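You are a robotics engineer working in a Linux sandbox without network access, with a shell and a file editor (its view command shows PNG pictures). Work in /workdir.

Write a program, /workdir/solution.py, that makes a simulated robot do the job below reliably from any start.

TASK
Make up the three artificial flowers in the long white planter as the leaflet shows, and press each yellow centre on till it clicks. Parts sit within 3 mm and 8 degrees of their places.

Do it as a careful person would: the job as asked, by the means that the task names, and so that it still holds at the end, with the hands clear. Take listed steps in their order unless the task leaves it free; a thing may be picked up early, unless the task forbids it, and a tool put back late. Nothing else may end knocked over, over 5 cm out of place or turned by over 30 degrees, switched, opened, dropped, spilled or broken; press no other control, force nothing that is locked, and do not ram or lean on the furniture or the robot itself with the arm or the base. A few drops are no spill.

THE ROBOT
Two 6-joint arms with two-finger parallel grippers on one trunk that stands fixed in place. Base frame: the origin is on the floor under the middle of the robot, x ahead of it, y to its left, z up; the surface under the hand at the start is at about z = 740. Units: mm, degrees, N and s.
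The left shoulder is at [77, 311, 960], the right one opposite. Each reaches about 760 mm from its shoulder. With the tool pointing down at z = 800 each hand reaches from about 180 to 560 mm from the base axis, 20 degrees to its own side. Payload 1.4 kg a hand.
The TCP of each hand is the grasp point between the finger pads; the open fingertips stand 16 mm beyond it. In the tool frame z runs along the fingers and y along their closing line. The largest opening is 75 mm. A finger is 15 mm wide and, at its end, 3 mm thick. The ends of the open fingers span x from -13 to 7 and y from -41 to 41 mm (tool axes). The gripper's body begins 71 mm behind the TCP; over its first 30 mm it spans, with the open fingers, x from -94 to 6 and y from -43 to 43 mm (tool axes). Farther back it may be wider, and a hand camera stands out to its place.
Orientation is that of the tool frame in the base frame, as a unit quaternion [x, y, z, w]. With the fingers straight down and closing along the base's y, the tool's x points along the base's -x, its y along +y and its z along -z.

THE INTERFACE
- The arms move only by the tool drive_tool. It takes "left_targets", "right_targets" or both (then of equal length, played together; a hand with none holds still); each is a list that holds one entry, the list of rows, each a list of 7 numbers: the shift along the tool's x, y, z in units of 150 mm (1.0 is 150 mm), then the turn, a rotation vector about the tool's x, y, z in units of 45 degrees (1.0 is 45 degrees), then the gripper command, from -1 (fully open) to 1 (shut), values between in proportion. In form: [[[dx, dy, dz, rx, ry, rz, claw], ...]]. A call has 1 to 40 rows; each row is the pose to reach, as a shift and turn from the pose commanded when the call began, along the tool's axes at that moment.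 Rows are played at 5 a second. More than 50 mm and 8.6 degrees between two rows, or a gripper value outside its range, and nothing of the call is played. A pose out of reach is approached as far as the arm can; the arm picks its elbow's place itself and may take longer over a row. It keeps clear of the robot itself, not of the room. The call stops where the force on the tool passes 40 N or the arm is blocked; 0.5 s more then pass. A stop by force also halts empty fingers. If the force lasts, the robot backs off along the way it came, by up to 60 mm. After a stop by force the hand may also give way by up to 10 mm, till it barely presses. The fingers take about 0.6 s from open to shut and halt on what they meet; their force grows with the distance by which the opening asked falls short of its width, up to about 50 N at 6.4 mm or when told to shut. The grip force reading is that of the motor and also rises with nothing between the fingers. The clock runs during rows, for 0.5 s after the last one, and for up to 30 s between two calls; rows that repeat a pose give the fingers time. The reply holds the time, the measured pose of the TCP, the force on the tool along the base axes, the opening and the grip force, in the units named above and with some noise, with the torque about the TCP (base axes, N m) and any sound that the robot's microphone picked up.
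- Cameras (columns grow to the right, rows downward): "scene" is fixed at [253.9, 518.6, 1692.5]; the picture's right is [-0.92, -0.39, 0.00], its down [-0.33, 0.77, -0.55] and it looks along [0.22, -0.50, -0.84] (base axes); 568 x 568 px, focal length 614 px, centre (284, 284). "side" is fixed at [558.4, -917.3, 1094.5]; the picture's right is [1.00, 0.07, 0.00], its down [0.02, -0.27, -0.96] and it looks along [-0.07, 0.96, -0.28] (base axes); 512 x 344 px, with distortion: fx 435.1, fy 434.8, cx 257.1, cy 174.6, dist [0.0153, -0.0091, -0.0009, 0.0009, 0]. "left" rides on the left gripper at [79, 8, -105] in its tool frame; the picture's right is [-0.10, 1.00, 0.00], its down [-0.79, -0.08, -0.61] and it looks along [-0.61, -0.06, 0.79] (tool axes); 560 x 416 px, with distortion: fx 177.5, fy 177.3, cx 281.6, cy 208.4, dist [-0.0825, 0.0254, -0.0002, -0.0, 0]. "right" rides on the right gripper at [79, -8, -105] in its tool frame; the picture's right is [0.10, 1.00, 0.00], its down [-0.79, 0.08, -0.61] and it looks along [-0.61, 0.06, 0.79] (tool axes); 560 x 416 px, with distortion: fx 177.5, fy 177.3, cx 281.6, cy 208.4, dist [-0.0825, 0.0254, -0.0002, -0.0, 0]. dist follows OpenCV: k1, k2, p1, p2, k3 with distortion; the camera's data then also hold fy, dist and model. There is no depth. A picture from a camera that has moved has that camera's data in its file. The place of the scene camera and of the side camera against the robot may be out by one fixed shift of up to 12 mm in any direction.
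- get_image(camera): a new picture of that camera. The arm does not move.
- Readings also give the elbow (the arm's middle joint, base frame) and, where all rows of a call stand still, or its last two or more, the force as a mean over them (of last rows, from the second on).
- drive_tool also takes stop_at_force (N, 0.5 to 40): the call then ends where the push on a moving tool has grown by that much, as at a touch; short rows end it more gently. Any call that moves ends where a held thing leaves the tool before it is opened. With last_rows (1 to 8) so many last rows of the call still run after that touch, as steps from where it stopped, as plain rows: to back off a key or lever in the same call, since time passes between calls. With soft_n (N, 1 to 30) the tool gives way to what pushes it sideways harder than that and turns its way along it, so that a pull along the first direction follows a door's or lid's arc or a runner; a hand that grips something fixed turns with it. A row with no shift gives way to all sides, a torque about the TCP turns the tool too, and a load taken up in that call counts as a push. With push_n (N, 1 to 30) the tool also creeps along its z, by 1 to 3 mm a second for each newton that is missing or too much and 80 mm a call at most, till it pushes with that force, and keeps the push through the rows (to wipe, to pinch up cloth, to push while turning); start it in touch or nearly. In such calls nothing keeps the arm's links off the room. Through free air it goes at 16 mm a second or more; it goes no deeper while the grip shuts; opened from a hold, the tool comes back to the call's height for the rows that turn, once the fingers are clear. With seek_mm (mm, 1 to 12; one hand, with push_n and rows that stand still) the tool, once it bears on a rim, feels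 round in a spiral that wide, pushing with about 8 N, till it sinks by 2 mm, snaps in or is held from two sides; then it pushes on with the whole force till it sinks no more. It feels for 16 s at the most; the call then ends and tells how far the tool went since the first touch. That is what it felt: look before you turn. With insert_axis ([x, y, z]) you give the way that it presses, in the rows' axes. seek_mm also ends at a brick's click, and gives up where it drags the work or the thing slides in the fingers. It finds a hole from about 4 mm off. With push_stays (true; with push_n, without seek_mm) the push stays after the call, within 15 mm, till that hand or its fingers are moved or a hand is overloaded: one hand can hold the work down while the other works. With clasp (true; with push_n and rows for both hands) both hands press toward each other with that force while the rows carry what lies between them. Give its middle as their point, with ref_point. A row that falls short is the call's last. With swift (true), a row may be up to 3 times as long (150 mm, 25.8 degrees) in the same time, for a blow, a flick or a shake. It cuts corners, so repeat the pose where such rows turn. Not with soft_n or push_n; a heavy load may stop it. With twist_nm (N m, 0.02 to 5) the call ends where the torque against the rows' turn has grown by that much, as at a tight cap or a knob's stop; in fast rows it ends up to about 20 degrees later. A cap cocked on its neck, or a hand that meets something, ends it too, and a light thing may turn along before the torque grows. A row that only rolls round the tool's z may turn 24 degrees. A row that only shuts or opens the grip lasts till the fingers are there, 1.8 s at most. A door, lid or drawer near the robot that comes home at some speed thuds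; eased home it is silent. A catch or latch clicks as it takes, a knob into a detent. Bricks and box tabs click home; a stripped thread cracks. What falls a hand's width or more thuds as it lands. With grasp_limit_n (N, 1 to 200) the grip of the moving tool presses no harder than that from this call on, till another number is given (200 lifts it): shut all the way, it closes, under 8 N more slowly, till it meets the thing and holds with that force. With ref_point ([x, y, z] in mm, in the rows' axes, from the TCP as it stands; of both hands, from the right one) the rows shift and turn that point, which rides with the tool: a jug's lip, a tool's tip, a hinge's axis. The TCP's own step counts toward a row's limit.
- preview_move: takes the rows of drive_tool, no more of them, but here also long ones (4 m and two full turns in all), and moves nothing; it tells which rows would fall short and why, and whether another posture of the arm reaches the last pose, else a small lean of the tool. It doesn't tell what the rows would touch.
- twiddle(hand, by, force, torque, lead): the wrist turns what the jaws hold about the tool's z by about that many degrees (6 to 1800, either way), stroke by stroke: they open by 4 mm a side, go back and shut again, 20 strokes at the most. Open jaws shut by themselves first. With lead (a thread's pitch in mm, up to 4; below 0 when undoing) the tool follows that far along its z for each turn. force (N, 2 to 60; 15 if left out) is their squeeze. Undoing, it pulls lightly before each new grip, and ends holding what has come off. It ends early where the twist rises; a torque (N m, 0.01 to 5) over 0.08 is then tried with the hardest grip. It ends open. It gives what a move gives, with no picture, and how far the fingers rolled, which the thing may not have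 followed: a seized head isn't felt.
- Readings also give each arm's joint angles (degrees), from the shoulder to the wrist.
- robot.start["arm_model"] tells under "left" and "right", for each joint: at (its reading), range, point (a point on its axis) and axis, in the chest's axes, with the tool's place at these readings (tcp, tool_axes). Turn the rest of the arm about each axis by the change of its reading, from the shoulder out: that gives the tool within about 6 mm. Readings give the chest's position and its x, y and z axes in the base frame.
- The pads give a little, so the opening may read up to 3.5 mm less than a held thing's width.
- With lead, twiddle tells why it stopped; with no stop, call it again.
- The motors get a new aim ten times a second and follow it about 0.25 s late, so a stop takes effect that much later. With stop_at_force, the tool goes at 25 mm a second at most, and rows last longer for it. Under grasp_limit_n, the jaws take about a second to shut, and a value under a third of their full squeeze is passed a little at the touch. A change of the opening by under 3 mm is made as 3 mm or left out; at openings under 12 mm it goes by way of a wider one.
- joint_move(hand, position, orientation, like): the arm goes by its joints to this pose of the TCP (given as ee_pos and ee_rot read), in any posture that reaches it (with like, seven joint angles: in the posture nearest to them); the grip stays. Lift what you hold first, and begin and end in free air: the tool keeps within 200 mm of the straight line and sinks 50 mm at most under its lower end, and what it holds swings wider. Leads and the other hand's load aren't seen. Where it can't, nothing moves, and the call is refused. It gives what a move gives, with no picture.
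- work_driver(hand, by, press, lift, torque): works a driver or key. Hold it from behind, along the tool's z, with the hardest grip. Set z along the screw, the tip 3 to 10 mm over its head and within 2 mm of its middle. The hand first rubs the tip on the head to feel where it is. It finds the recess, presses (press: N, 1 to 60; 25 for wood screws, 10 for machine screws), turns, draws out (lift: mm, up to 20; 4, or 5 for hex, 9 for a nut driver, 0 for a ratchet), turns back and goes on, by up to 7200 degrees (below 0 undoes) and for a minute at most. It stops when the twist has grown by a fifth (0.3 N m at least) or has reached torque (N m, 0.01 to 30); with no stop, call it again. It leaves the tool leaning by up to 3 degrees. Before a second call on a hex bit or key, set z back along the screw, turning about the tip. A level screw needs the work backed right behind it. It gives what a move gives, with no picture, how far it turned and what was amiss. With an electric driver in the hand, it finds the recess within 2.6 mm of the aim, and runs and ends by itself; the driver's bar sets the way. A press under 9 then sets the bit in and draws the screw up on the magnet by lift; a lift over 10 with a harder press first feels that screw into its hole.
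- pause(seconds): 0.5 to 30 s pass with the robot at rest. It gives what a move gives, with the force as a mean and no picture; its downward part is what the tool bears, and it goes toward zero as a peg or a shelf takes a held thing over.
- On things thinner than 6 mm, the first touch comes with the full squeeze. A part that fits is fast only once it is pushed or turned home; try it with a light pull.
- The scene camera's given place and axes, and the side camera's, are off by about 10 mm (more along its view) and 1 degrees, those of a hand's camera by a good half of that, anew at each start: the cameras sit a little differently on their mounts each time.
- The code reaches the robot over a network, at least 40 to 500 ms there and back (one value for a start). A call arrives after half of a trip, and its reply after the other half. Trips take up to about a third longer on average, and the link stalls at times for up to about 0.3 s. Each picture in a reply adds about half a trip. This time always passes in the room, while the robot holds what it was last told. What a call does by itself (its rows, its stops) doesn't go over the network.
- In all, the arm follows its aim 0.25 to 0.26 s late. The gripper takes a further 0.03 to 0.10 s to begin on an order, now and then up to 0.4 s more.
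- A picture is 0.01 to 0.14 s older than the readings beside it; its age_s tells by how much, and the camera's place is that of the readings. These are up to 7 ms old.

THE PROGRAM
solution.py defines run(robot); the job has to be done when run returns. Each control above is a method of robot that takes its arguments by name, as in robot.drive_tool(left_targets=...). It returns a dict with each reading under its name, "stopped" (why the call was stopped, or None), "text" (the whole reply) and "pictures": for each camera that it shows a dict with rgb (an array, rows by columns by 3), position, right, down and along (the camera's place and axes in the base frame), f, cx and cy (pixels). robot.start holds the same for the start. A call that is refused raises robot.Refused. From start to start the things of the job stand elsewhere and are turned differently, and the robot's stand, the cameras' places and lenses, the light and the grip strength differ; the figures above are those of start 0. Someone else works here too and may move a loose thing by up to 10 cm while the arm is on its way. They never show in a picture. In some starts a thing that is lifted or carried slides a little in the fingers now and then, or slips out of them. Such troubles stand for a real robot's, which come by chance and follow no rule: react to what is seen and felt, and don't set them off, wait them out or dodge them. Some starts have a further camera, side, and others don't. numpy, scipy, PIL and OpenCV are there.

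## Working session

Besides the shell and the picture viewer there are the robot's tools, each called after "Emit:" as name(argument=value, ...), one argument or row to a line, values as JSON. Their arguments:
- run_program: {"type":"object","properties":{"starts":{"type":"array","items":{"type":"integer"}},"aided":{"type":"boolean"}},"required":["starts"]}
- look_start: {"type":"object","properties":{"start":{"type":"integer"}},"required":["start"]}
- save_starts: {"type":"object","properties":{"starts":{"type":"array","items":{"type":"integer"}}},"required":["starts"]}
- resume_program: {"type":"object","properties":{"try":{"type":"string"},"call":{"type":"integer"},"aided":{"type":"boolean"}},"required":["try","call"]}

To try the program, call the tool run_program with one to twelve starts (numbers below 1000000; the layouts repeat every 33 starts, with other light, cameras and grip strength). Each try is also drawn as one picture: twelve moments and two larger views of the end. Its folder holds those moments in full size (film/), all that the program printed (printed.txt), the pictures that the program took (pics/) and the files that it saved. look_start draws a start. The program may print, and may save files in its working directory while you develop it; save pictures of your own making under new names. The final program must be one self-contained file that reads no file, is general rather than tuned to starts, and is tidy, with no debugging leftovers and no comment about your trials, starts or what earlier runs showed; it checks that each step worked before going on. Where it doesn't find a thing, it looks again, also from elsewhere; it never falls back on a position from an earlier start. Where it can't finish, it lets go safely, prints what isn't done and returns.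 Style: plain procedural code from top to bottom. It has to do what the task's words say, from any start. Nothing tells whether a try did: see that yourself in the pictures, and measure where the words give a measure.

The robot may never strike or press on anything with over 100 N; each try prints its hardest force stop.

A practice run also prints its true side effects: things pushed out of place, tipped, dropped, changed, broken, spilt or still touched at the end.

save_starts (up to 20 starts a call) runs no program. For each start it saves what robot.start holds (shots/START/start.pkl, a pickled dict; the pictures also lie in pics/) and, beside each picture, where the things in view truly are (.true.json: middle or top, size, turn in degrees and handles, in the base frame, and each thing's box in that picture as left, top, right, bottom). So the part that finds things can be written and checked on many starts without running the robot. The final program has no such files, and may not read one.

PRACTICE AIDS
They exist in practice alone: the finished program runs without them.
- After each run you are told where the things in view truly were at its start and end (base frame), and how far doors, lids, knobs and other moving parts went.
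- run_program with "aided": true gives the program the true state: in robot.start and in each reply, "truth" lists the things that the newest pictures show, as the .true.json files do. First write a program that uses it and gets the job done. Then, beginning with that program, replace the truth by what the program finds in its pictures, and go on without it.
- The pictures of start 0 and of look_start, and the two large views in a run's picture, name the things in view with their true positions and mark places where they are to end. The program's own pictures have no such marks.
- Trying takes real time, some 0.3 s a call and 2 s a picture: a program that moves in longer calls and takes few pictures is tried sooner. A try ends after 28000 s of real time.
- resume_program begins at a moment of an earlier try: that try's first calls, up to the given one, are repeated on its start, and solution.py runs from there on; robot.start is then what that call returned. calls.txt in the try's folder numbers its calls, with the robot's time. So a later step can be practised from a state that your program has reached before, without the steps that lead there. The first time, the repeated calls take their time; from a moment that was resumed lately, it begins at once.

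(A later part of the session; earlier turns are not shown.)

View /workdir/tmp/leaf.png

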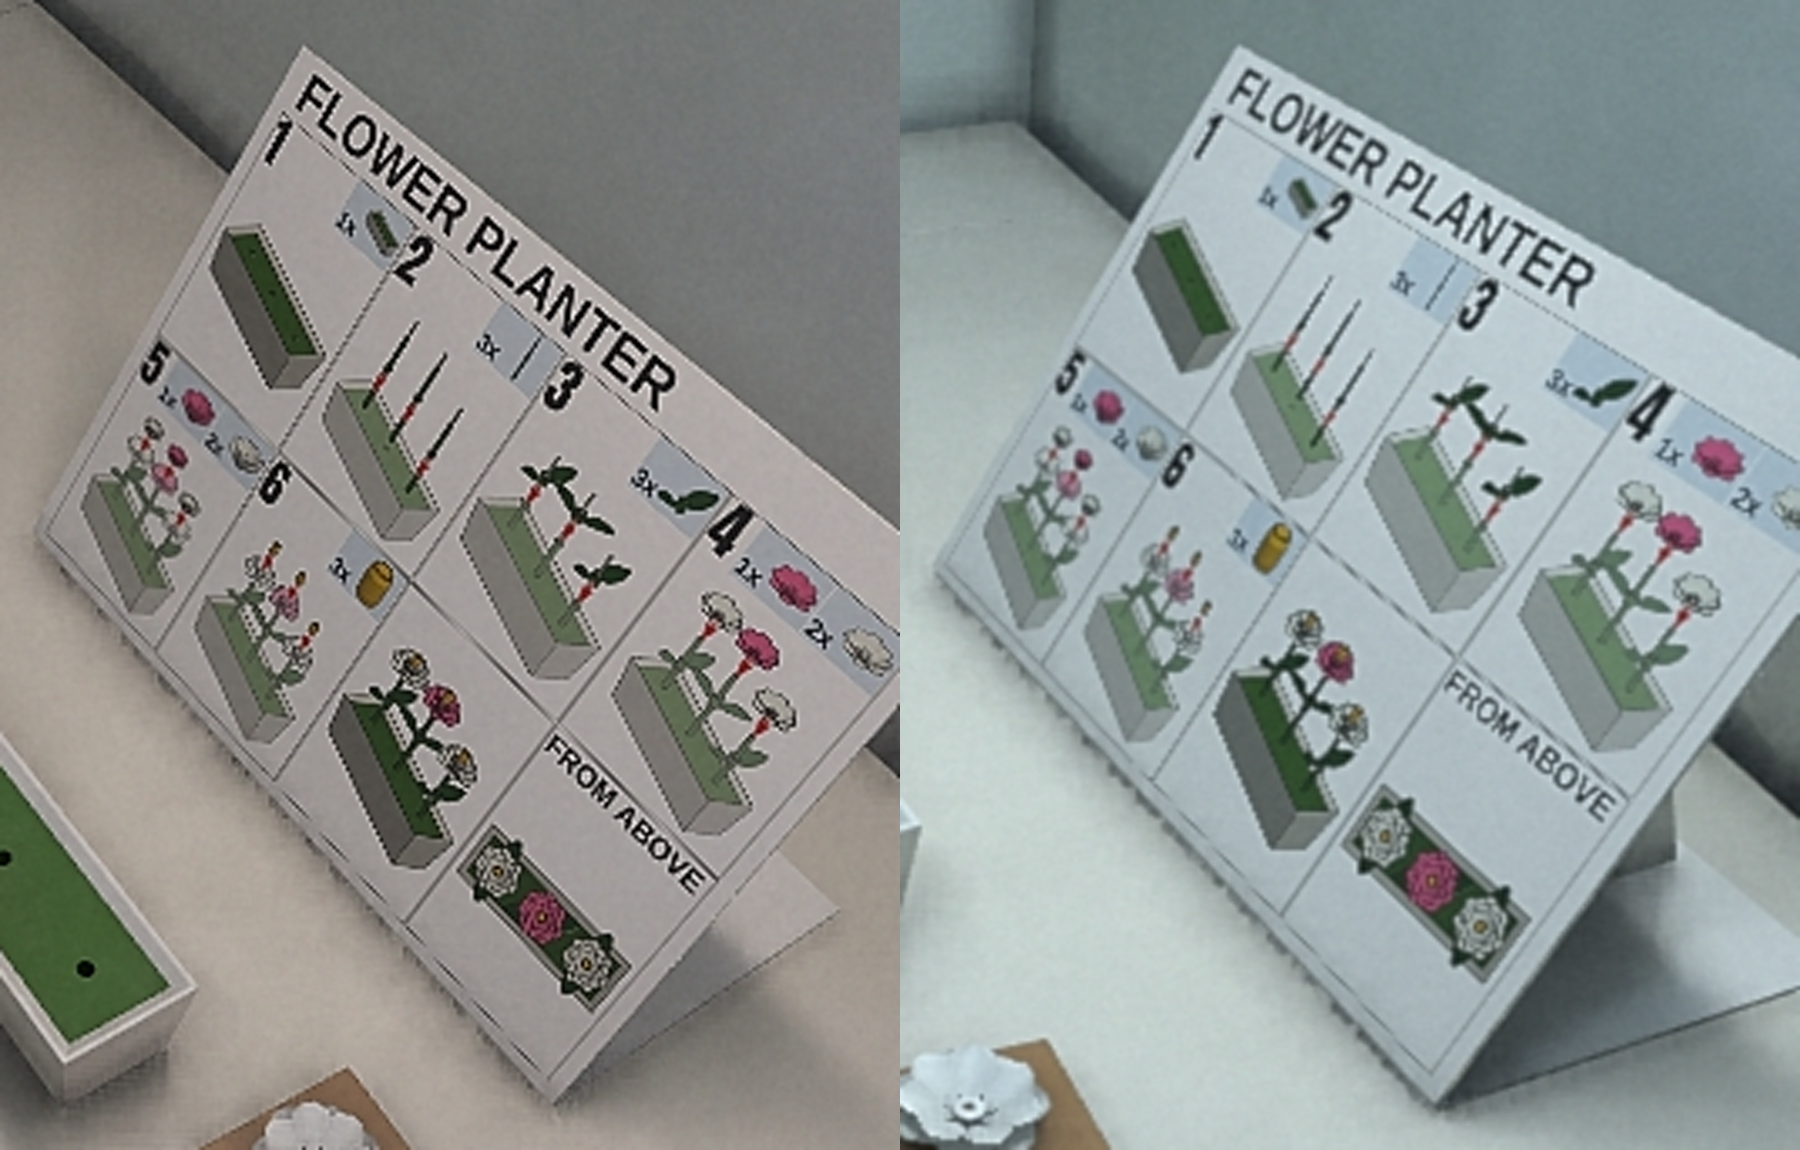

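View /workdir/tmp/sheet12.png

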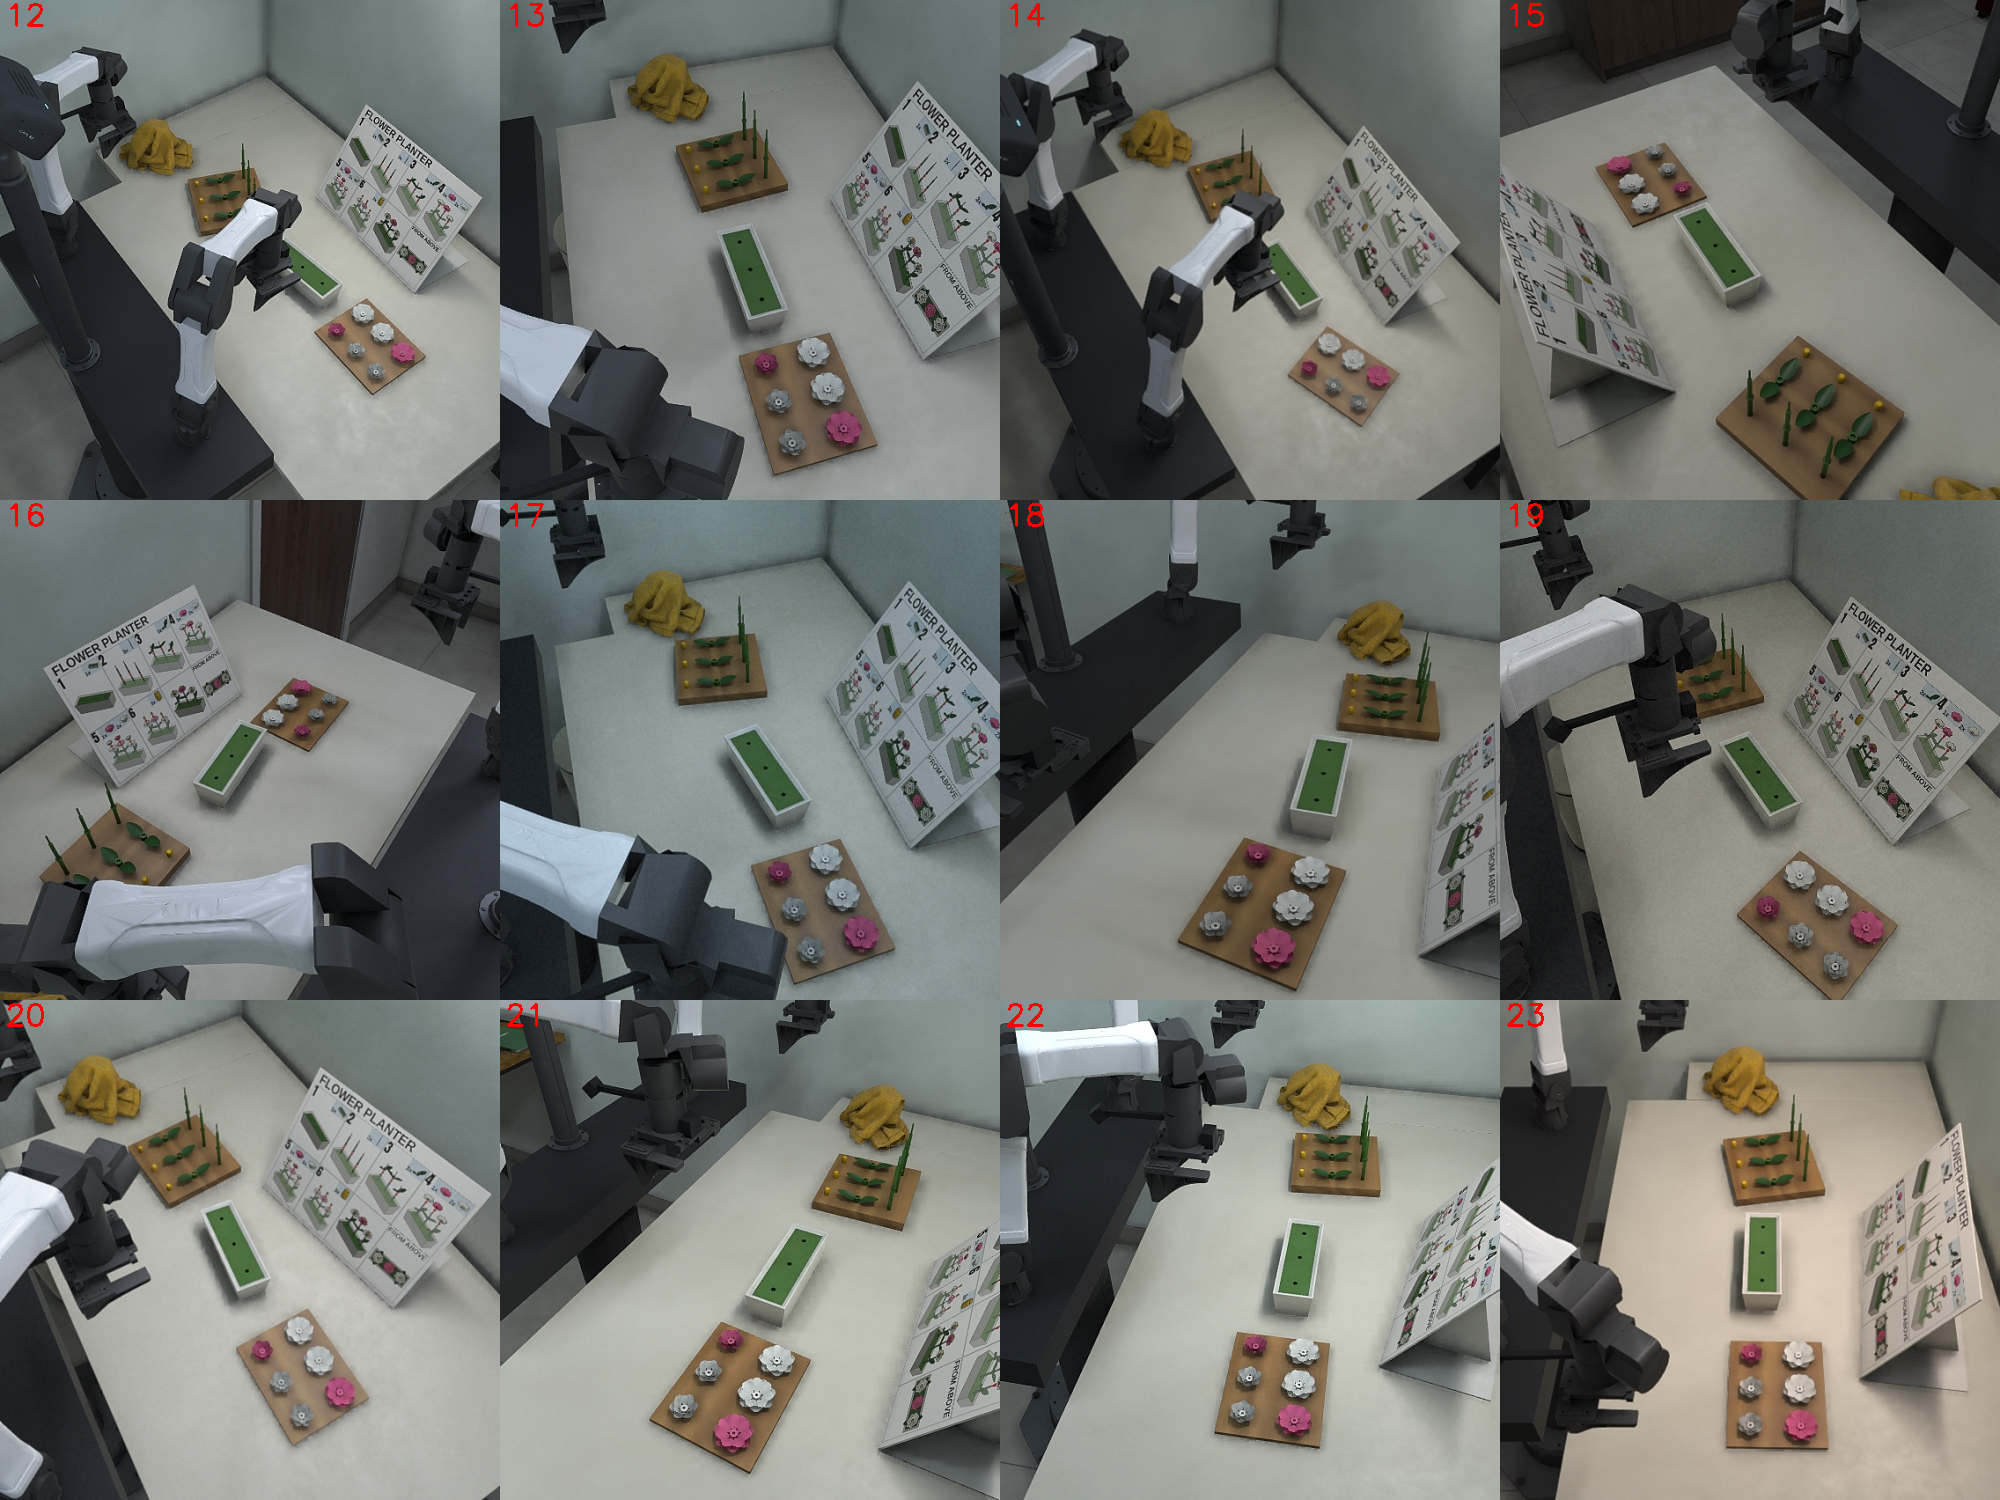

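View /workdir/tmp/sheet24.png

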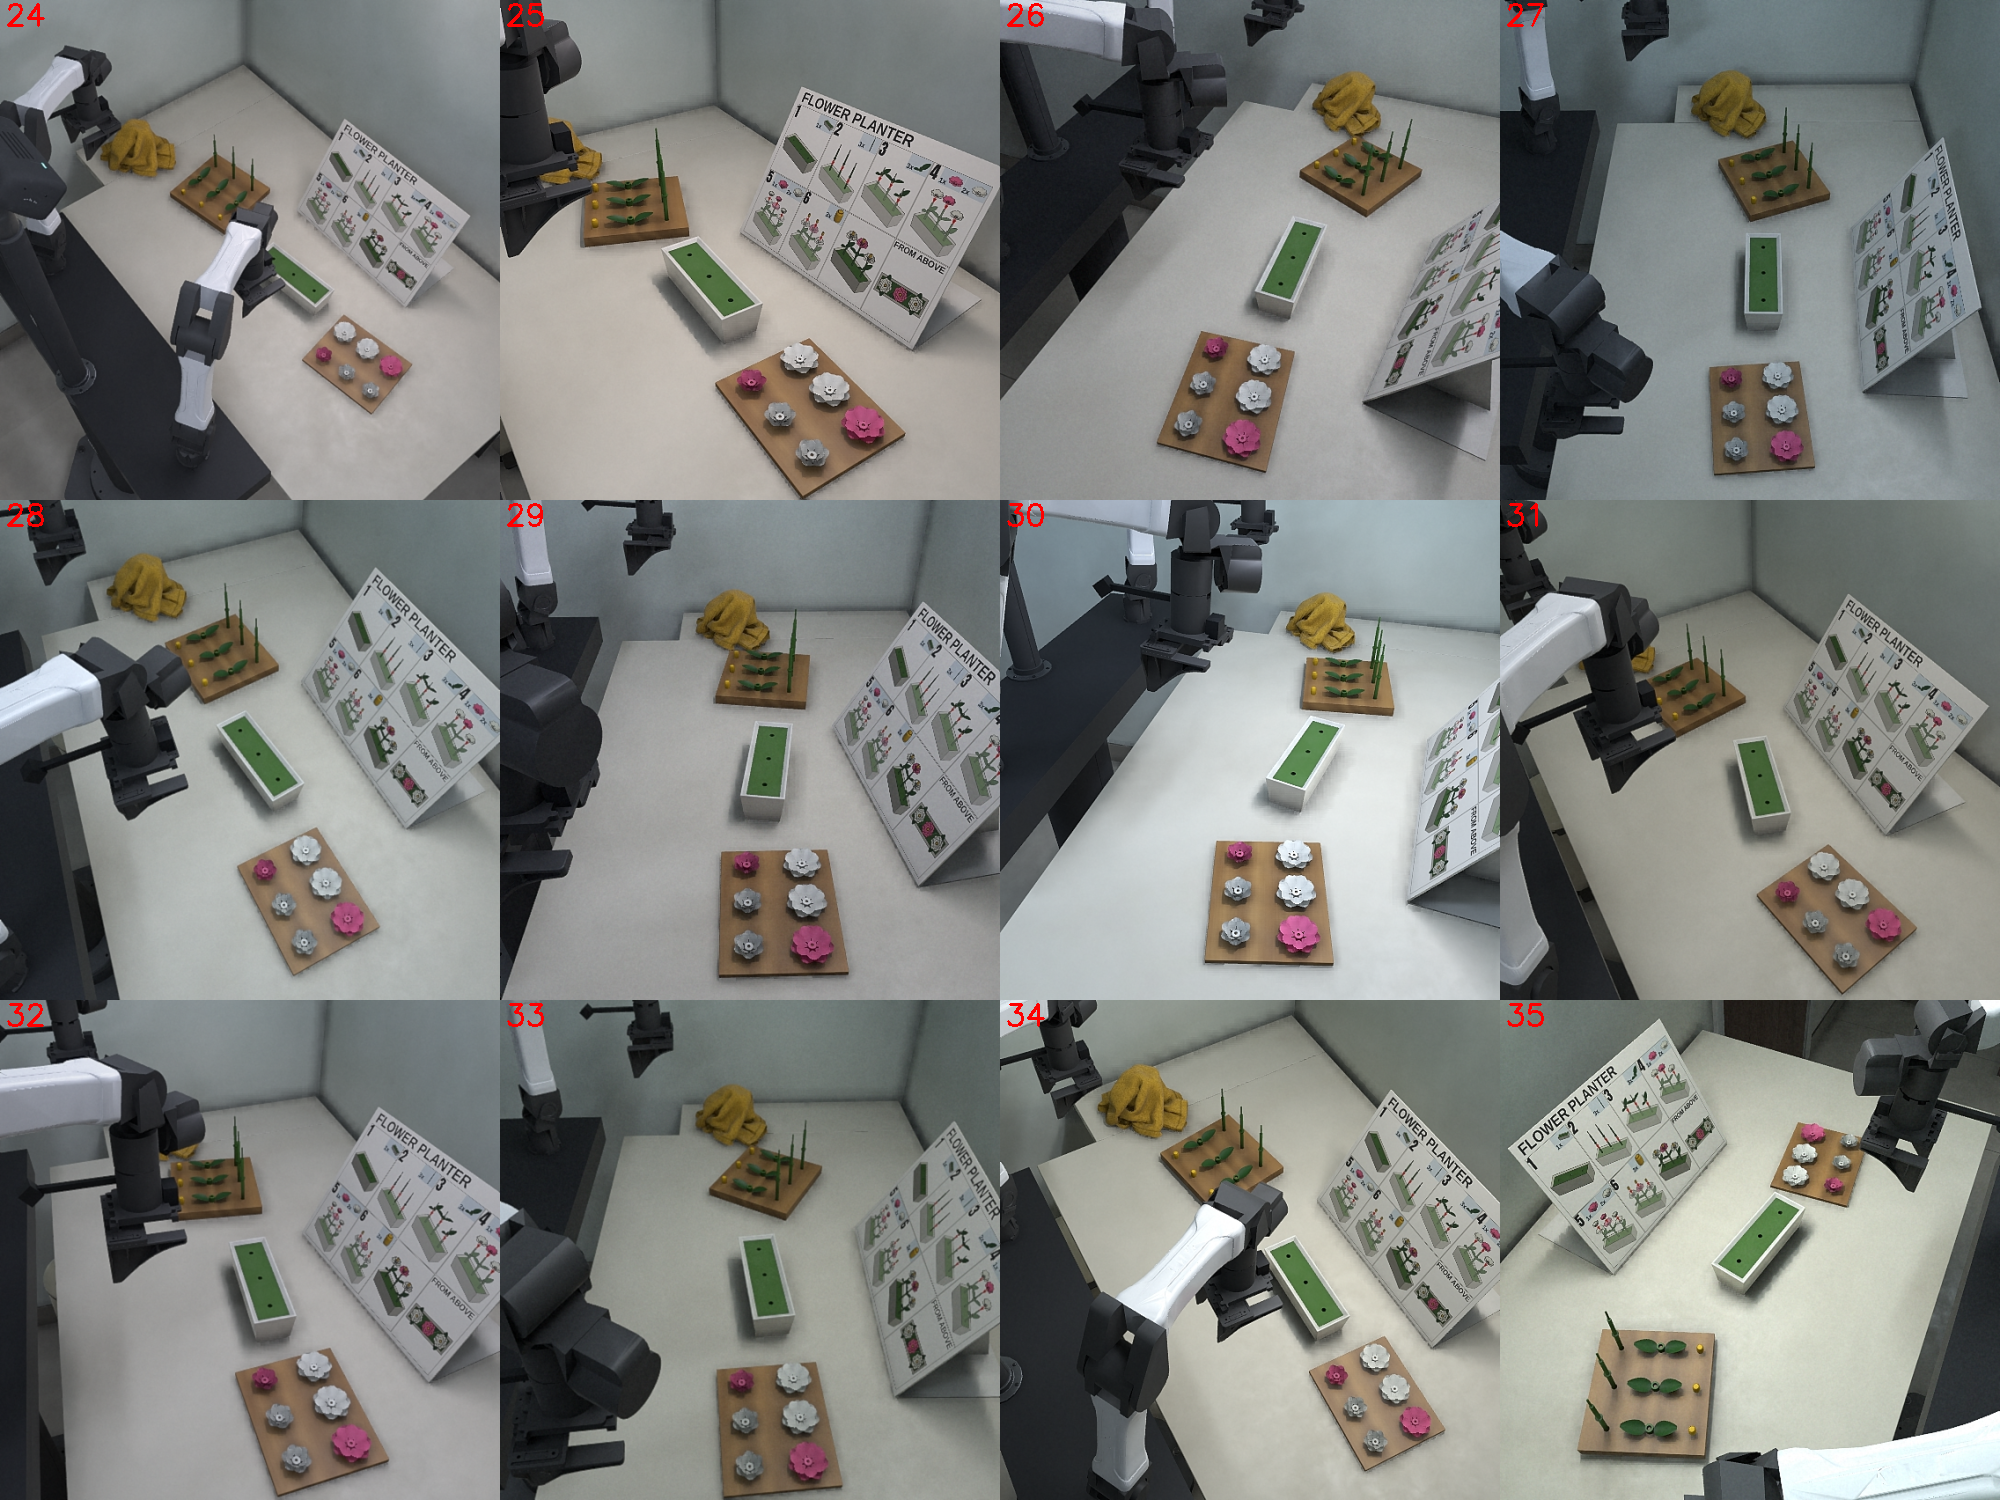

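```bash
cd /workdir; cat > tmp/cam.py <<'E'
import numpy as np, cv2, pickle, json
def ray(p,uv):
    K=np.array([[p['f'],0,p['cx']],[0,p.get('fy',p['f']),p['cy']],[0,0,1.]])
    n=cv2.undistortPoints(np.array([[uv]],float),K,np.array(p.get('dist',[0]*5),float))[0,0]
    d=n[0]*np.array(p['right'])+n[1]*np.array(p['down'])+np.array(p['along'])
    return np.array(p['position']),d/np.linalg.norm(d)
def onz(p,uv,z):
    o,d=ray(p,uv); return o+d*(z-o[2])/d[2]
def tri(rs):
    A=sum(np.eye(3)-np.outer(d,d) for o,d in rs); b=sum((np.eye(3)-np.outer(d,d))@o for o,d in rs)
    return np.linalg.solve(A,b)
E
python3 - <<'E'
import sys; sys.path.insert(0,'/workdir/tmp')
from cam import *
p1=pickle.load(open('/workdir/shots/1/start.pkl','rb'))['pictures']['scene']
p3=pickle.load(open('/workdir/shots/3/start.pkl','rb'))['pictures']['scene']
f1=lambda x,y:(300+x*268/900,80+y*340/1150); f3=lambda x,y:(320+(x-900)*248/900,110+y*330/1150)
print(onz(p1,f1(552,1103),740),onz(p3,f3(1438,1105),740))
print(onz(p1,f1(35,535),740),onz(p3,f3(935,572),740))
print(tri([ray(p1,f1(303,45)),ray(p3,f3(1240,45))]))
print(tri([ray(p1,f1(542,917)),ray(p3,f3(1432,880))]))
E
cat > lib0.py <<'E'
import numpy as np, cv2, pickle, time
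from scipy.spatial.transform import Rotation as Rot
DOWN=np.diag([-1.,1,-1])
def orient(yaw=0,pitch=0):
    # pitch>0: fingers point forward (+x)
    return Rot.from_euler('z',yaw,degrees=True).as_matrix()@Rot.from_euler('y',-pitch,degrees=True).as_matrix()@DOWN
S={}
def init(robot):
    S['r']=robot; S['last']=robot.start; S['log']=[]
    for h in('left','right'):
        S[h]=dict(p=np.array(robot.start[h+'_ee_pos'],float),R=Rot.from_quat(robot.start[h+'_ee_rot']).as_matrix(),g=-1.)
def pose(h):
    r=S['last']; return np.array(r[h+'_ee_pos'],float),Rot.from_quat(r[h+'_ee_rot']).as_matrix()
def move(h,p=None,R=None,g=None,step=30,astep=7,hold=1,**kw):
    a=S[h]
    p=a['p'] if p is None else np.array(p,float); R=a['R'] if R is None else R; g=a['g'] if g is None else g
    d=a['R'].T@(p-a['p']); rv=np.degrees(Rot.from_matrix(a['R'].T@R).as_rotvec())
    n=int(max(1,np.ceil(np.linalg.norm(d)/step),np.ceil(np.linalg.norm(rv)/astep)))
    rows=[[*(d*min(i,n)/n/150),*(rv*min(i,n)/n/45),g] for i in range(1,n+1+hold)]
    r=S['r'].drive_tool(**{h+'_targets':[[[float(x) for x in w] for w in rows]]},**kw)
    a.update(p=p,R=R,g=g); S['last']=r
    q,Q=pose(h)
    print(h,'cmd',p.round(1),'err',(q-p).round(1),np.degrees(Rot.from_matrix(Q@R.T).as_rotvec()).round(1),'F',r[h+'_ft_force'],'w',r[h+'_width'],r['stopped'],list(r['pictures']),'t',r['t'])
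    return r
def snap(cam,name):
    r=S['r'].get_image(camera=cam)
    d={k:v for k,v in r.items()}
    d['state']={k:v for k,v in S['last'].items() if k!='pictures'}
    pickle.dump(d,open(name+'.pkl','wb'))
    return r
E
cat lib0.py > solution.py; cat >> solution.py <<'E'
def run(robot):
    init(robot)
    r=move('right',[400,-250,975],orient(0,0))
    print(r['text'])
    r=snap('right','a0'); print(r['text']); print(r.keys())
    move('right',[620,-200,900],orient(0,40))
    snap('right','a1')
    move('right',[670,-200,830],orient(0,30))
    snap('right','a2')
    move('right',[560,-320,900],orient(0,0))
    move('right',[570,-323,800],orient(0,0))
    snap('right','a3')
    move('right',[485,-328,800],orient(0,0))
    snap('right','a4')
    move('left',[450,320,950],orient(-30,0))
    snap('left','b0')
    move('left',[493,345,810],orient(-30,0))
    snap('left','b1')
    move('left',[493,345,950],orient(-30,0))
    move('left',[612,275,940],orient(-30,0))
    snap('left','b2')
E
```

```text
[ 704.43474516 -287.89696807  740.        ] [ 743.89832589 -319.21219761  740.        ]
[704.48696255 129.09900614 740.        ] [695.07236405  66.37048035 740.        ]
[887.409174   170.82927682 958.26133747]
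[ 787.13640361 -211.71814247  740.09361115]
```

```bash
cd /workdir; python3 - <<'E'
import sys; sys.path.insert(0,'/workdir/tmp')
from cam import *
p=pickle.load(open('/workdir/shots/0/start.pkl','rb'))['pictures']
s=p['scene']
print(onz(s,(109,316),740),onz(s,(216,170),740))
print(onz(s,(258,259),795))
print(tri([ray(s,(135,35)),ray(p['side'],(511,115))]))
E
```

```text
[760.81492732 131.37635461 740.        ] [ 744.4667377  -262.99733253  740.        ]
[549.21643611 -52.88818228 795.        ]
[ 879.58184511 -273.14682602 1010.26908524]
```

```bash
cd /workdir; sed -i "s/move('right',\[670,-200,830\],orient(0,30))/move('right',[725,-200,815],orient(0,25))/" solution.py; sed -i "s/    move('right',\[560,-320,900\],orient(0,0))/    move('right',[620,-200,900],orient(0,25))\n    move('right',[560,-320,900],orient(0,0))/" solution.py; tail -25 solution.py
```

```text
    d['state']={k:v for k,v in S['last'].items() if k!='pictures'}
    pickle.dump(d,open(name+'.pkl','wb'))
    return r
def run(robot):
    init(robot)
    r=move('right',[400,-250,975],orient(0,0))
    print(r['text'])
    r=snap('right','a0'); print(r['text']); print(r.keys())
    move('right',[620,-200,900],orient(0,40))
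    snap('right','a1')
    move('right',[725,-200,815],orient(0,25))
    snap('right','a2')
    move('right',[620,-200,900],orient(0,25))
    move('right',[560,-320,900],orient(0,0))
    move('right',[570,-323,800],orient(0,0))
    snap('right','a3')
    move('right',[485,-328,800],orient(0,0))
    snap('right','a4')
    move('left',[450,320,950],orient(-30,0))
    snap('left','b0')
    move('left',[493,345,810],orient(-30,0))
    snap('left','b1')
    move('left',[493,345,950],orient(-30,0))
    move('left',[612,275,940],orient(-30,0))
    snap('left','b2')
```

Emit:
run_program(
  starts=[0],
  aided=true,
)

```text
start 0: the program ran to its end; ended at 22 s after 19 calls; force stops 0; side effects: none; picture: runs/003_start0/film.png
truly, at the start (base frame, mm): flower planter middle [531.0, -54.0, 770.0], turned -84.0 degrees; flower stem middle [647.0, 336.0, 819.0], turned 60.0 degrees; leaf collar middle [587.0, 371.0, 772.0], turned -30.0 degrees; large petal ring middle [570.0, -323.0, 756.0], turned 93.0 degrees; small petal ring middle [489.0, -398.0, 757.0], turned 93.0 degrees; flower stem middle [612.0, 275.0, 819.0], turned 60.0 degrees; leaf collar middle [551.0, 310.0, 772.0], turned -30.0 degrees; large petal ring middle [574.0, -393.0, 756.0], turned 93.0 degrees; small petal ring middle [482.0, -258.0, 757.0], turned 93.0 degrees; flower stem middle [576.0, 215.0, 819.0], turned 60.0 degrees; leaf collar middle [516.0, 250.0, 772.0], turned -30.0 degrees; large petal ring middle [567.0, -253.0, 756.0], turned 93.0 degrees; small petal ring middle [485.0, -328.0, 757.0], turned 93.0 degrees; flower centre middle [528.0, 405.0, 770.0], turned 60.0 degrees; flower centre middle [493.0, 345.0, 770.0], turned 60.0 degrees; flower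 centre middle [457.0, 285.0, 770.0], turned 60.0 degrees
truly, at the end (base frame, mm): flower planter middle [531.0, -54.0, 770.0], turned -84.0 degrees; flower stem middle [647.0, 336.0, 819.0], turned 60.0 degrees; leaf collar middle [587.0, 371.0, 772.0], turned -30.0 degrees; large petal ring middle [570.0, -323.0, 756.0], turned 93.0 degrees; small petal ring middle [489.0, -398.0, 757.0], turned 93.0 degrees; flower stem middle [612.0, 275.0, 819.0], turned 60.0 degrees; leaf collar middle [551.0, 310.0, 772.0], turned -30.0 degrees; large petal ring middle [574.0, -393.0, 756.0], turned 93.0 degrees; small petal ring middle [482.0, -258.0, 757.0], turned 93.0 degrees; flower stem middle [576.0, 215.0, 819.0], turned 60.0 degrees; leaf collar middle [516.0, 250.0, 772.0], turned -30.0 degrees; large petal ring middle [567.0, -253.0, 756.0], turned 93.0 degrees; small petal ring middle [485.0, -328.0, 757.0], turned 93.0 degrees; flower centre middle [528.0, 405.0, 770.0], turned 60.0 degrees; flower centre middle [493.0, 345.0, 770.0], turned 60.0 degrees; flower centre middle [457.0, 285.0, 770.0], turned 60.0 degrees
right cmd [ 400. -250.  975.] err [-0.3 -3.4  0.6] [ 0.1 -0.5  0.6] F [-8.5, -2.8, -3.7] w 75.0 None [] t 2.8
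t: 2.8
left_ee_pos: [260.2, 466.6, 975.0]
left_ee_rot: [-0.006, 1.0, 0.002, -0.007]
left_ft_force: [-0.4, -0.7, -0.6]
left_moment: [-0.01, -0.01, -0.01]
left_width: 75.0
left_grip_force: 0.1
left_joint angles: [-34.0, 5.7, 0.0, 99.9, 74.9, 90.7, -33.4]
left_elbow: [97.9, 325.8, 1222.9]
right_ee_pos: [399.7, -253.4, 975.6]
right_ee_rot: [-0.005, 1.0, 0.001, 0.004]
right_ft_force: [-8.5, -2.8, -3.7]
right_moment: [0.01, -0.08, 0.07]
right_width: 75.0
right_grip_force: 0.1
right_joint angles: [7.0, 25.3, 0.0, 74.5, 79.7, 90.0, 6.4]
right_elbow: [192.1, -283.8, 1199.1]
right joints allow a turn about the tool's z of: [110.0, -130.0]
chest position: [-0.0, 0.0, 959.9]
chest axes: [[1.0, 0.0, 0.0], [0.0, 1.0, 0.0], [0.0, 0.0, 1.0]]
taken
dict_keys(['stopped', 'text', 'taken', 'truth', 'pictures'])
right cmd [ 620. -200.  900.] err [-8.1 -5.1  2. ] [0.5 1.2 0.4] F [-9.5, -2.9, -0.7] w 75.0 None [] t 5.6
right cmd [ 725. -200.  815.] err [-50.5   2.5  59.6] [  0.1 -11.4  -0.1] F [-8.8, -1.2, -0.9] w 75.0 None [] t 7.1
right cmd [ 620. -200.  900.] err [-68.8  -1.9  28.3] [ 0.1 -7.5  0.6] F [8.1, 1.4, 2.0] w 75.0 None [] t 9.1
right cmd [ 560. -320.  900.] err [-69.2  -3.   26.3] [-1.  -9.4 -1. ] F [-11.0, 0.6, -3.4] w 75.0 None [] t 11.0
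right cmd [ 570. -323.  800.] err [-53.4  -1.4  38.3] [-0.9 -9.2 -0.9] F [0.0, 0.2, 2.0] w 75.0 None [] t 12.6
right cmd [ 485. -328.  800.] err [-57.2   1.4   8.9] [-0.7 -6.5 -0.7] F [6.4, 1.2, -1.6] w 75.0 None [] t 14.3
left cmd [450. 320. 950.] err [ 1.4 -1.1  1.1] [-0.3 -1.   0.5] F [-12.7, 0.4, -4.4] w 75.0 None [] t 17.2
left cmd [493. 345. 810.] err [-0.2 -3.1  9.6] [-0.2 -0.3  0.3] F [-0.8, -0.4, 0.9] w 75.0 None [] t 19.2
left cmd [493. 345. 950.] err [  3.1  -2.3 -24.9] [-0.2  0.3  0.2] F [0.3, 0.4, -2.6] w 75.0 None [] t 21.1
left cmd [612. 275. 940.] err [-119.7   66.7  -14.2] [-0.3  1.3  0.1] F [3.6, -0.3, -1.7] w 75.0 None [] t 22.0
```

```bash
cd /workdir; ls -R runs/003_start0 | head -60; cat runs/003_start0/calls.txt | cut -c1-200 | head -30; python3 - <<'E'
import pickle,cv2,numpy as np
ims=[]
for n in ['a1','a2','a3','a4','b0','b1']:
    d=pickle.load(open(f'/workdir/runs/003_start0/{n}.pkl','rb'))
    p=list(d['pictures'].values())[0]
    ims.append(p['rgb'][:,:,::-1])
cv2.imwrite('/workdir/tmp/v.png',np.vstack([np.hstack(ims[:3]),np.hstack(ims[3:])]))
print(d['state']['text'])
print(d['truth'][:2] if isinstance(d['truth'],list) else d['truth'])
E
```

```text
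runs/003_start0:
a0.pkl
a1.pkl
a2.pkl
a3.pkl
a4.pkl
b0.pkl
b1.pkl
b2.pkl
calls.txt
film
film.png
pics
printed.txt
solution.py

runs/003_start0/film:
00_0s.png
01_0s.png
02_6s.png
03_6s.png
04_6s.png
05_11s.png
06_11s.png
07_17s.png
08_17s.png
09_17s.png
10_22s.png
11_22s.png

runs/003_start0/pics:
000_left.json
000_left.png
000_right.json
000_right.png
000_scene.json
000_scene.png
000_side.json
000_side.png
002_right.json
002_right.png
005_right.json
005_right.png
007_right.json
007_right.png
012_right.json
012_right.png
014_right.json
014_right.png
017_left.json
017_left.png
019_left.json
019_left.png
022_left.json
022_left.png
1 2.8 s drive_tool
2 3.0 s get_image
3 5.6 s drive_tool
4 5.7 s get_image
5 7.1 s drive_tool
6 7.2 s get_image
7 9.1 s drive_tool
8 11.0 s drive_tool
9 12.6 s drive_tool
10 12.8 s get_image
11 14.3 s drive_tool
12 14.4 s get_image
13 17.2 s drive_tool
14 17.3 s get_image
15 19.2 s drive_tool
16 19.4 s get_image
17 21.1 s drive_tool
18 22.0 s drive_tool
19 22.1 s get_image
t: 19.2
left_ee_pos: [492.8, 341.9, 819.6]
left_ee_rot: [0.256, 0.967, -0.001, 0.003]
left_ft_force: [-0.8, -0.4, 0.9]
left_moment: [-0.01, 0.06, 0.07]
left_width: 75.0
left_grip_force: 0.1
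left_joint angles: [-2.5, 51.5, 0.0, 67.0, 61.2, 89.8, -32.2]
left_elbow: [285.9, 309.9, 1124.0]
right_ee_pos: [429.3, -327.0, 808.8]
right_ee_rot: [0.006, 0.998, -0.006, 0.061]
right_ft_force: [6.5, 0.7, -0.9]
right_moment: [-0.08, 0.07, -0.05]
right_width: 75.0
right_grip_force: 0.0
right_joint angles: [-3.7, 33.7, 0.0, 100.2, 39.1, 90.4, -3.1]
right_elbow: [226.0, -311.0, 1179.9]
left joints allow a turn about the tool's z of: [80.0, -150.0]
chest position: [-0.0, 0.0, 959.9]
chest axes: [[1.0, 0.0, 0.0], [0.0, 1.0, 0.0], [0.0, 0.0, 1.0]]
[{'name': 'flower planter', 'centre': [531.0, -54.0, 770.0], 'size': [214.0, 74.0, 61.0], 'yaw': -84.0, 'tilt': 0, 'foot_top_z': [740.0, 801.0]}, {'name': 'flower stem', 'centre': [647.0, 336.0, 819.0], 'size': [12.0, 12.0, 151.0], 'yaw': 60.0, 'tilt': 0, 'foot_top_z': [744.0, 895.0]}]
```

View /workdir/tmp/v.png

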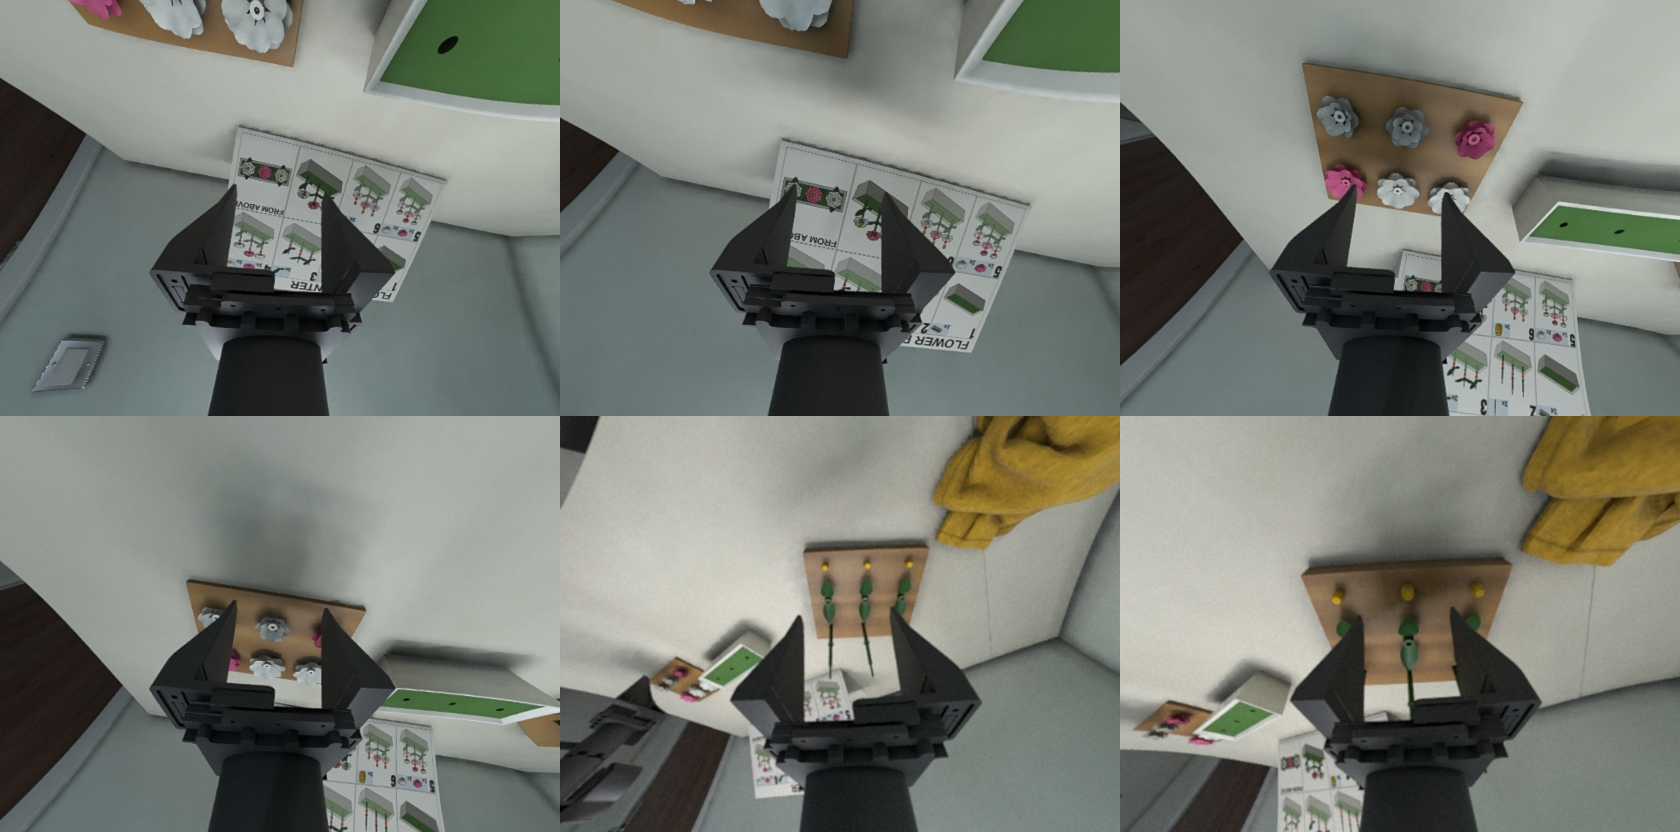

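```bash
cd /workdir; cat > tmp/kin.py <<'E'
import numpy as np, pickle
from scipy.spatial.transform import Rotation as Rot
from scipy.optimize import least_squares
DOWN=np.diag([-1.,1,-1])
def orient(yaw=0,pitch=0,roll=0):
    return Rot.from_euler('z',yaw,degrees=True).as_matrix()@Rot.from_euler('y',-pitch,degrees=True).as_matrix()@DOWN@Rot.from_euler('z',roll,degrees=True).as_matrix()
AM=pickle.load(open('/workdir/shots/0/start.pkl','rb'))['arm_model']
IDX=[0,1,3,4,5,6]
def fk(h,q,pts=False):
    m=AM[h]; R=np.eye(3); t=np.zeros(3); P=[];A=[]
    for k,i in enumerate(IDX):
        a=np.array(m['axis'][i]); a=a/np.linalg.norm(a); c=np.array(m['point'][i])
        P.append(R@c+t+[0,0,960]); A.append(R@a)
        Q=Rot.from_rotvec(a*np.radians(q[k]-m['at'][i])).as_matrix()
        t=R@(c-Q@c)+t; R=R@Q
    p=R@np.array(m['tcp'])+t+[0,0,960]; T=R@np.array(m['tool_axes']).T
    return (p,T,np.array(P),np.array(A)) if pts else (p,T)
def ik(h,p,R,q0=None):
    lim=np.array(AM[h]['range'])[IDX]
    q=np.array([0,40,80,30,90,0.]) if q0 is None else np.array(q0,float)
    for it in range(60):
        a,T,P,A=fk(h,q,True)
        e=np.r_[p-a,200*Rot.from_matrix(R@T.T).as_rotvec()]
        if np.linalg.norm(e)<0.01: break
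        J=np.vstack([np.cross(A,a-P).T,200*A.T])
        dq=np.degrees(np.linalg.solve(J.T@J+np.eye(6)*25,J.T@e))
        dq*=min(1,15/np.abs(dq).max())
        q=np.clip(q+dq,lim[:,0],lim[:,1])
    return q,np.linalg.norm(e)
if __name__=='__main__':
    print(fk('left',np.array([-2.5, 51.5, 67.0, 61.2, 89.8, -32.2])))
    print(fk('right',np.array([-3.7, 33.7, 100.2, 39.1, 90.4, -3.1])))
    print(fk('left',np.array([0, 0, 90, 0, 90, 0]),True))
    for z in (755,775,820,870,900,940,970):
        s=f'z {z}: '
        for pitch in (0,10,20,30,40,50,60,75,90):
            best=0;lo,hi=380,800
            for _ in range(8):
                r=(lo+hi)/2
                q,e=ik('left',np.array([60+r,300,z]),orient(0,pitch))
                if e<0.5: lo=r; qq=q
                else: hi=r
            s+=f'{pitch}:{lo:.0f}(e{qq[2]:.0f},w{qq[3]:.0f}) '
        print(s)
E
python3 tmp/kin.py
```

```text
(array([493.21796959, 341.75003207, 819.61259497]), array([[-8.68555128e-01,  4.95424266e-01,  5.46352369e-03],
       [ 4.95454715e-01,  8.68621694e-01, -3.28377427e-03],
       [-6.42139686e-03, -9.70373747e-05, -9.99979148e-01]]))
(array([ 429.30440031, -327.43400384,  809.11667533]), array([[-0.99258828,  0.01164767,  0.12119405],
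       [ 0.00998946,  0.9998608 , -0.01473638],
       [-0.12134321, -0.01340515, -0.99250166]]))
(array([ 565.28335696,  299.97215762, 1240.04629879]), array([[ 1.28115890e-04,  4.41551532e-05,  9.99999458e-01],
       [-3.93779017e-05,  9.99974424e-01, -9.27096266e-05],
       [-9.99952300e-01, -9.94259802e-05,  7.91932485e-05]]), array([[  60.        ,  300.        ,  919.1       ],
       [  80.02498438,  299.9991236 ,  960.        ],
       [  79.96843168,  299.99467738, 1223.97686789],
       [ 324.97446304,  299.97411614, 1283.97398594],
       [ 398.93230282,  300.0320664 , 1323.50630915],
       [ 434.2800255 ,  299.96575078, 1283.98702141]]), array([[ 0.00000000e+00,  0.00000000e+00, -1.00000000e+00],
       [ 6.47387281e-05,  9.99999998e-01,  0.00000000e+00],
       [ 6.47387281e-05,  9.99999998e-01, -3.31630890e-18],
       [ 6.47387281e-05,  9.99999998e-01,  1.83266263e-17],
       [-1.26388941e-04,  5.59375351e-05,  9.99999990e-01],
       [-9.99999993e-01,  9.27096762e-05, -7.91932909e-05]]))
z 755: 0:492(e14,w80) 10:533(e19,w68) 20:575(e20,w57) 30:618(e14,w49) 40:657(e14,w37) 50:692(e16,w23) 60:720(e20,w8) 75:748(e14,w-10) 90:751(e15,w-32) 
z 775: 0:490(e14,w82) 10:531(e18,w71) 20:574(e19,w60) 30:616(e16,w50) 40:656(e20,w36) 50:692(e18,w24) 60:721(e19,w11) 75:751(e14,w-8) 90:757(e14,w-30) 
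z 820: 0:482(e20,w84) 10:524(e14,w78) 20:567(e17,w66) 30:610(e20,w53) 40:652(e14,w44) 50:690(e14,w32) 60:721(e20,w15) 75:756(e16,w-4) 90:767(e18,w-27) 
z 870: 0:467(e26,w87) 10:511(e14,w84) 20:554(e20,w70) 30:598(e20,w59) 40:642(e14,w50) 50:682(e20,w34) 60:718(e14,w24) 75:757(e14,w3) 90:774(e20,w-22) 
z 900: 0:452(e33,w87) 10:501(e14,w87) 20:544(e18,w75) 30:590(e14,w65) 40:634(e14,w53) 50:675(e19,w38) 60:713(e14,w27) 75:754(e21,w3) 90:775(e21,w-19) 
z 940: 0:426(e42,w88) 10:482(e23,w88) 20:528(e14,w82) 30:574(e16,w69) 40:620(e18,w56) 50:664(e16,w44) 60:703(e18,w30) 75:749(e20,w7) 90:775(e19,w-14) 
z 970: 0:396(e51,w88) 10:462(e30,w88) 20:513(e14,w85) 30:559(e17,w72) 40:606(e18,w60) 50:652(e17,w47) 60:693(e20,w32) 75:744(e14,w14) 90:774(e14,w-8) 
```

```bash
cd /workdir; cat >> lib0.py <<'E'
def camat(h,c,R,**kw):
    off=np.array([79,8 if h=='left' else -8,-105.])
    return move(h,np.array(c,float)-R@off,R,**kw)
E
cat lib0.py > solution.py; cat >> solution.py <<'E'
def run(robot):
    init(robot)
    print(robot.preview_move(right_targets=[[[0,0,0.1,0,0,0,-1]]]))
    print(robot.preview_move(right_targets=[[[-5,0,0.1,0,0,0,-1]]]))
    move('right',[600,-210,950],orient(0,60))
    move('right',[760,-210,880],orient(0,70))
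    snap('right','a0')
    move('right',[785,-210,885],orient(0,75))
    snap('right','a1')
    move('right',[770,-150,880],orient(10,75))
    snap('right','a2')
    move('right',[600,-320,900],orient(0,40))
    camat('right',[450,-328,835],orient(0,25)); snap('right','a3')
    camat('right',[525,-323,835],orient(0,40)); snap('right','a4')
    camat('right',[430,-328,800],orient(0,45)); snap('right','a5')
    camat('right',[430,-398,765],orient(0,75)); snap('right','a6')
    camat('right',[400,-328,765],orient(0,75)); snap('right','a7')
    move('left',[450,330,950],orient(-30,40))
    camat('left',[430,380,830],orient(-30,40)); snap('left','b0')
    camat('left',[450,370,790],orient(-30,65)); snap('left','b1')
    camat('left',[450,370,930],orient(-30,65))
    camat('left',[540,317,900],orient(-30,80)); snap('left','b2')
    camat('left',[560,305,905],orient(-30,85)); snap('left','b3')
    camat('left',[520,330,920],orient(-30,85))
    camat('left',[480,330,900],orient(-60,60))
    camat('left',[500,360,850],orient(-80,45)); snap('left','b4')
    camat('left',[500,340,800],orient(-90,70)); snap('left','b5')
E
```

```text
(no output)
```

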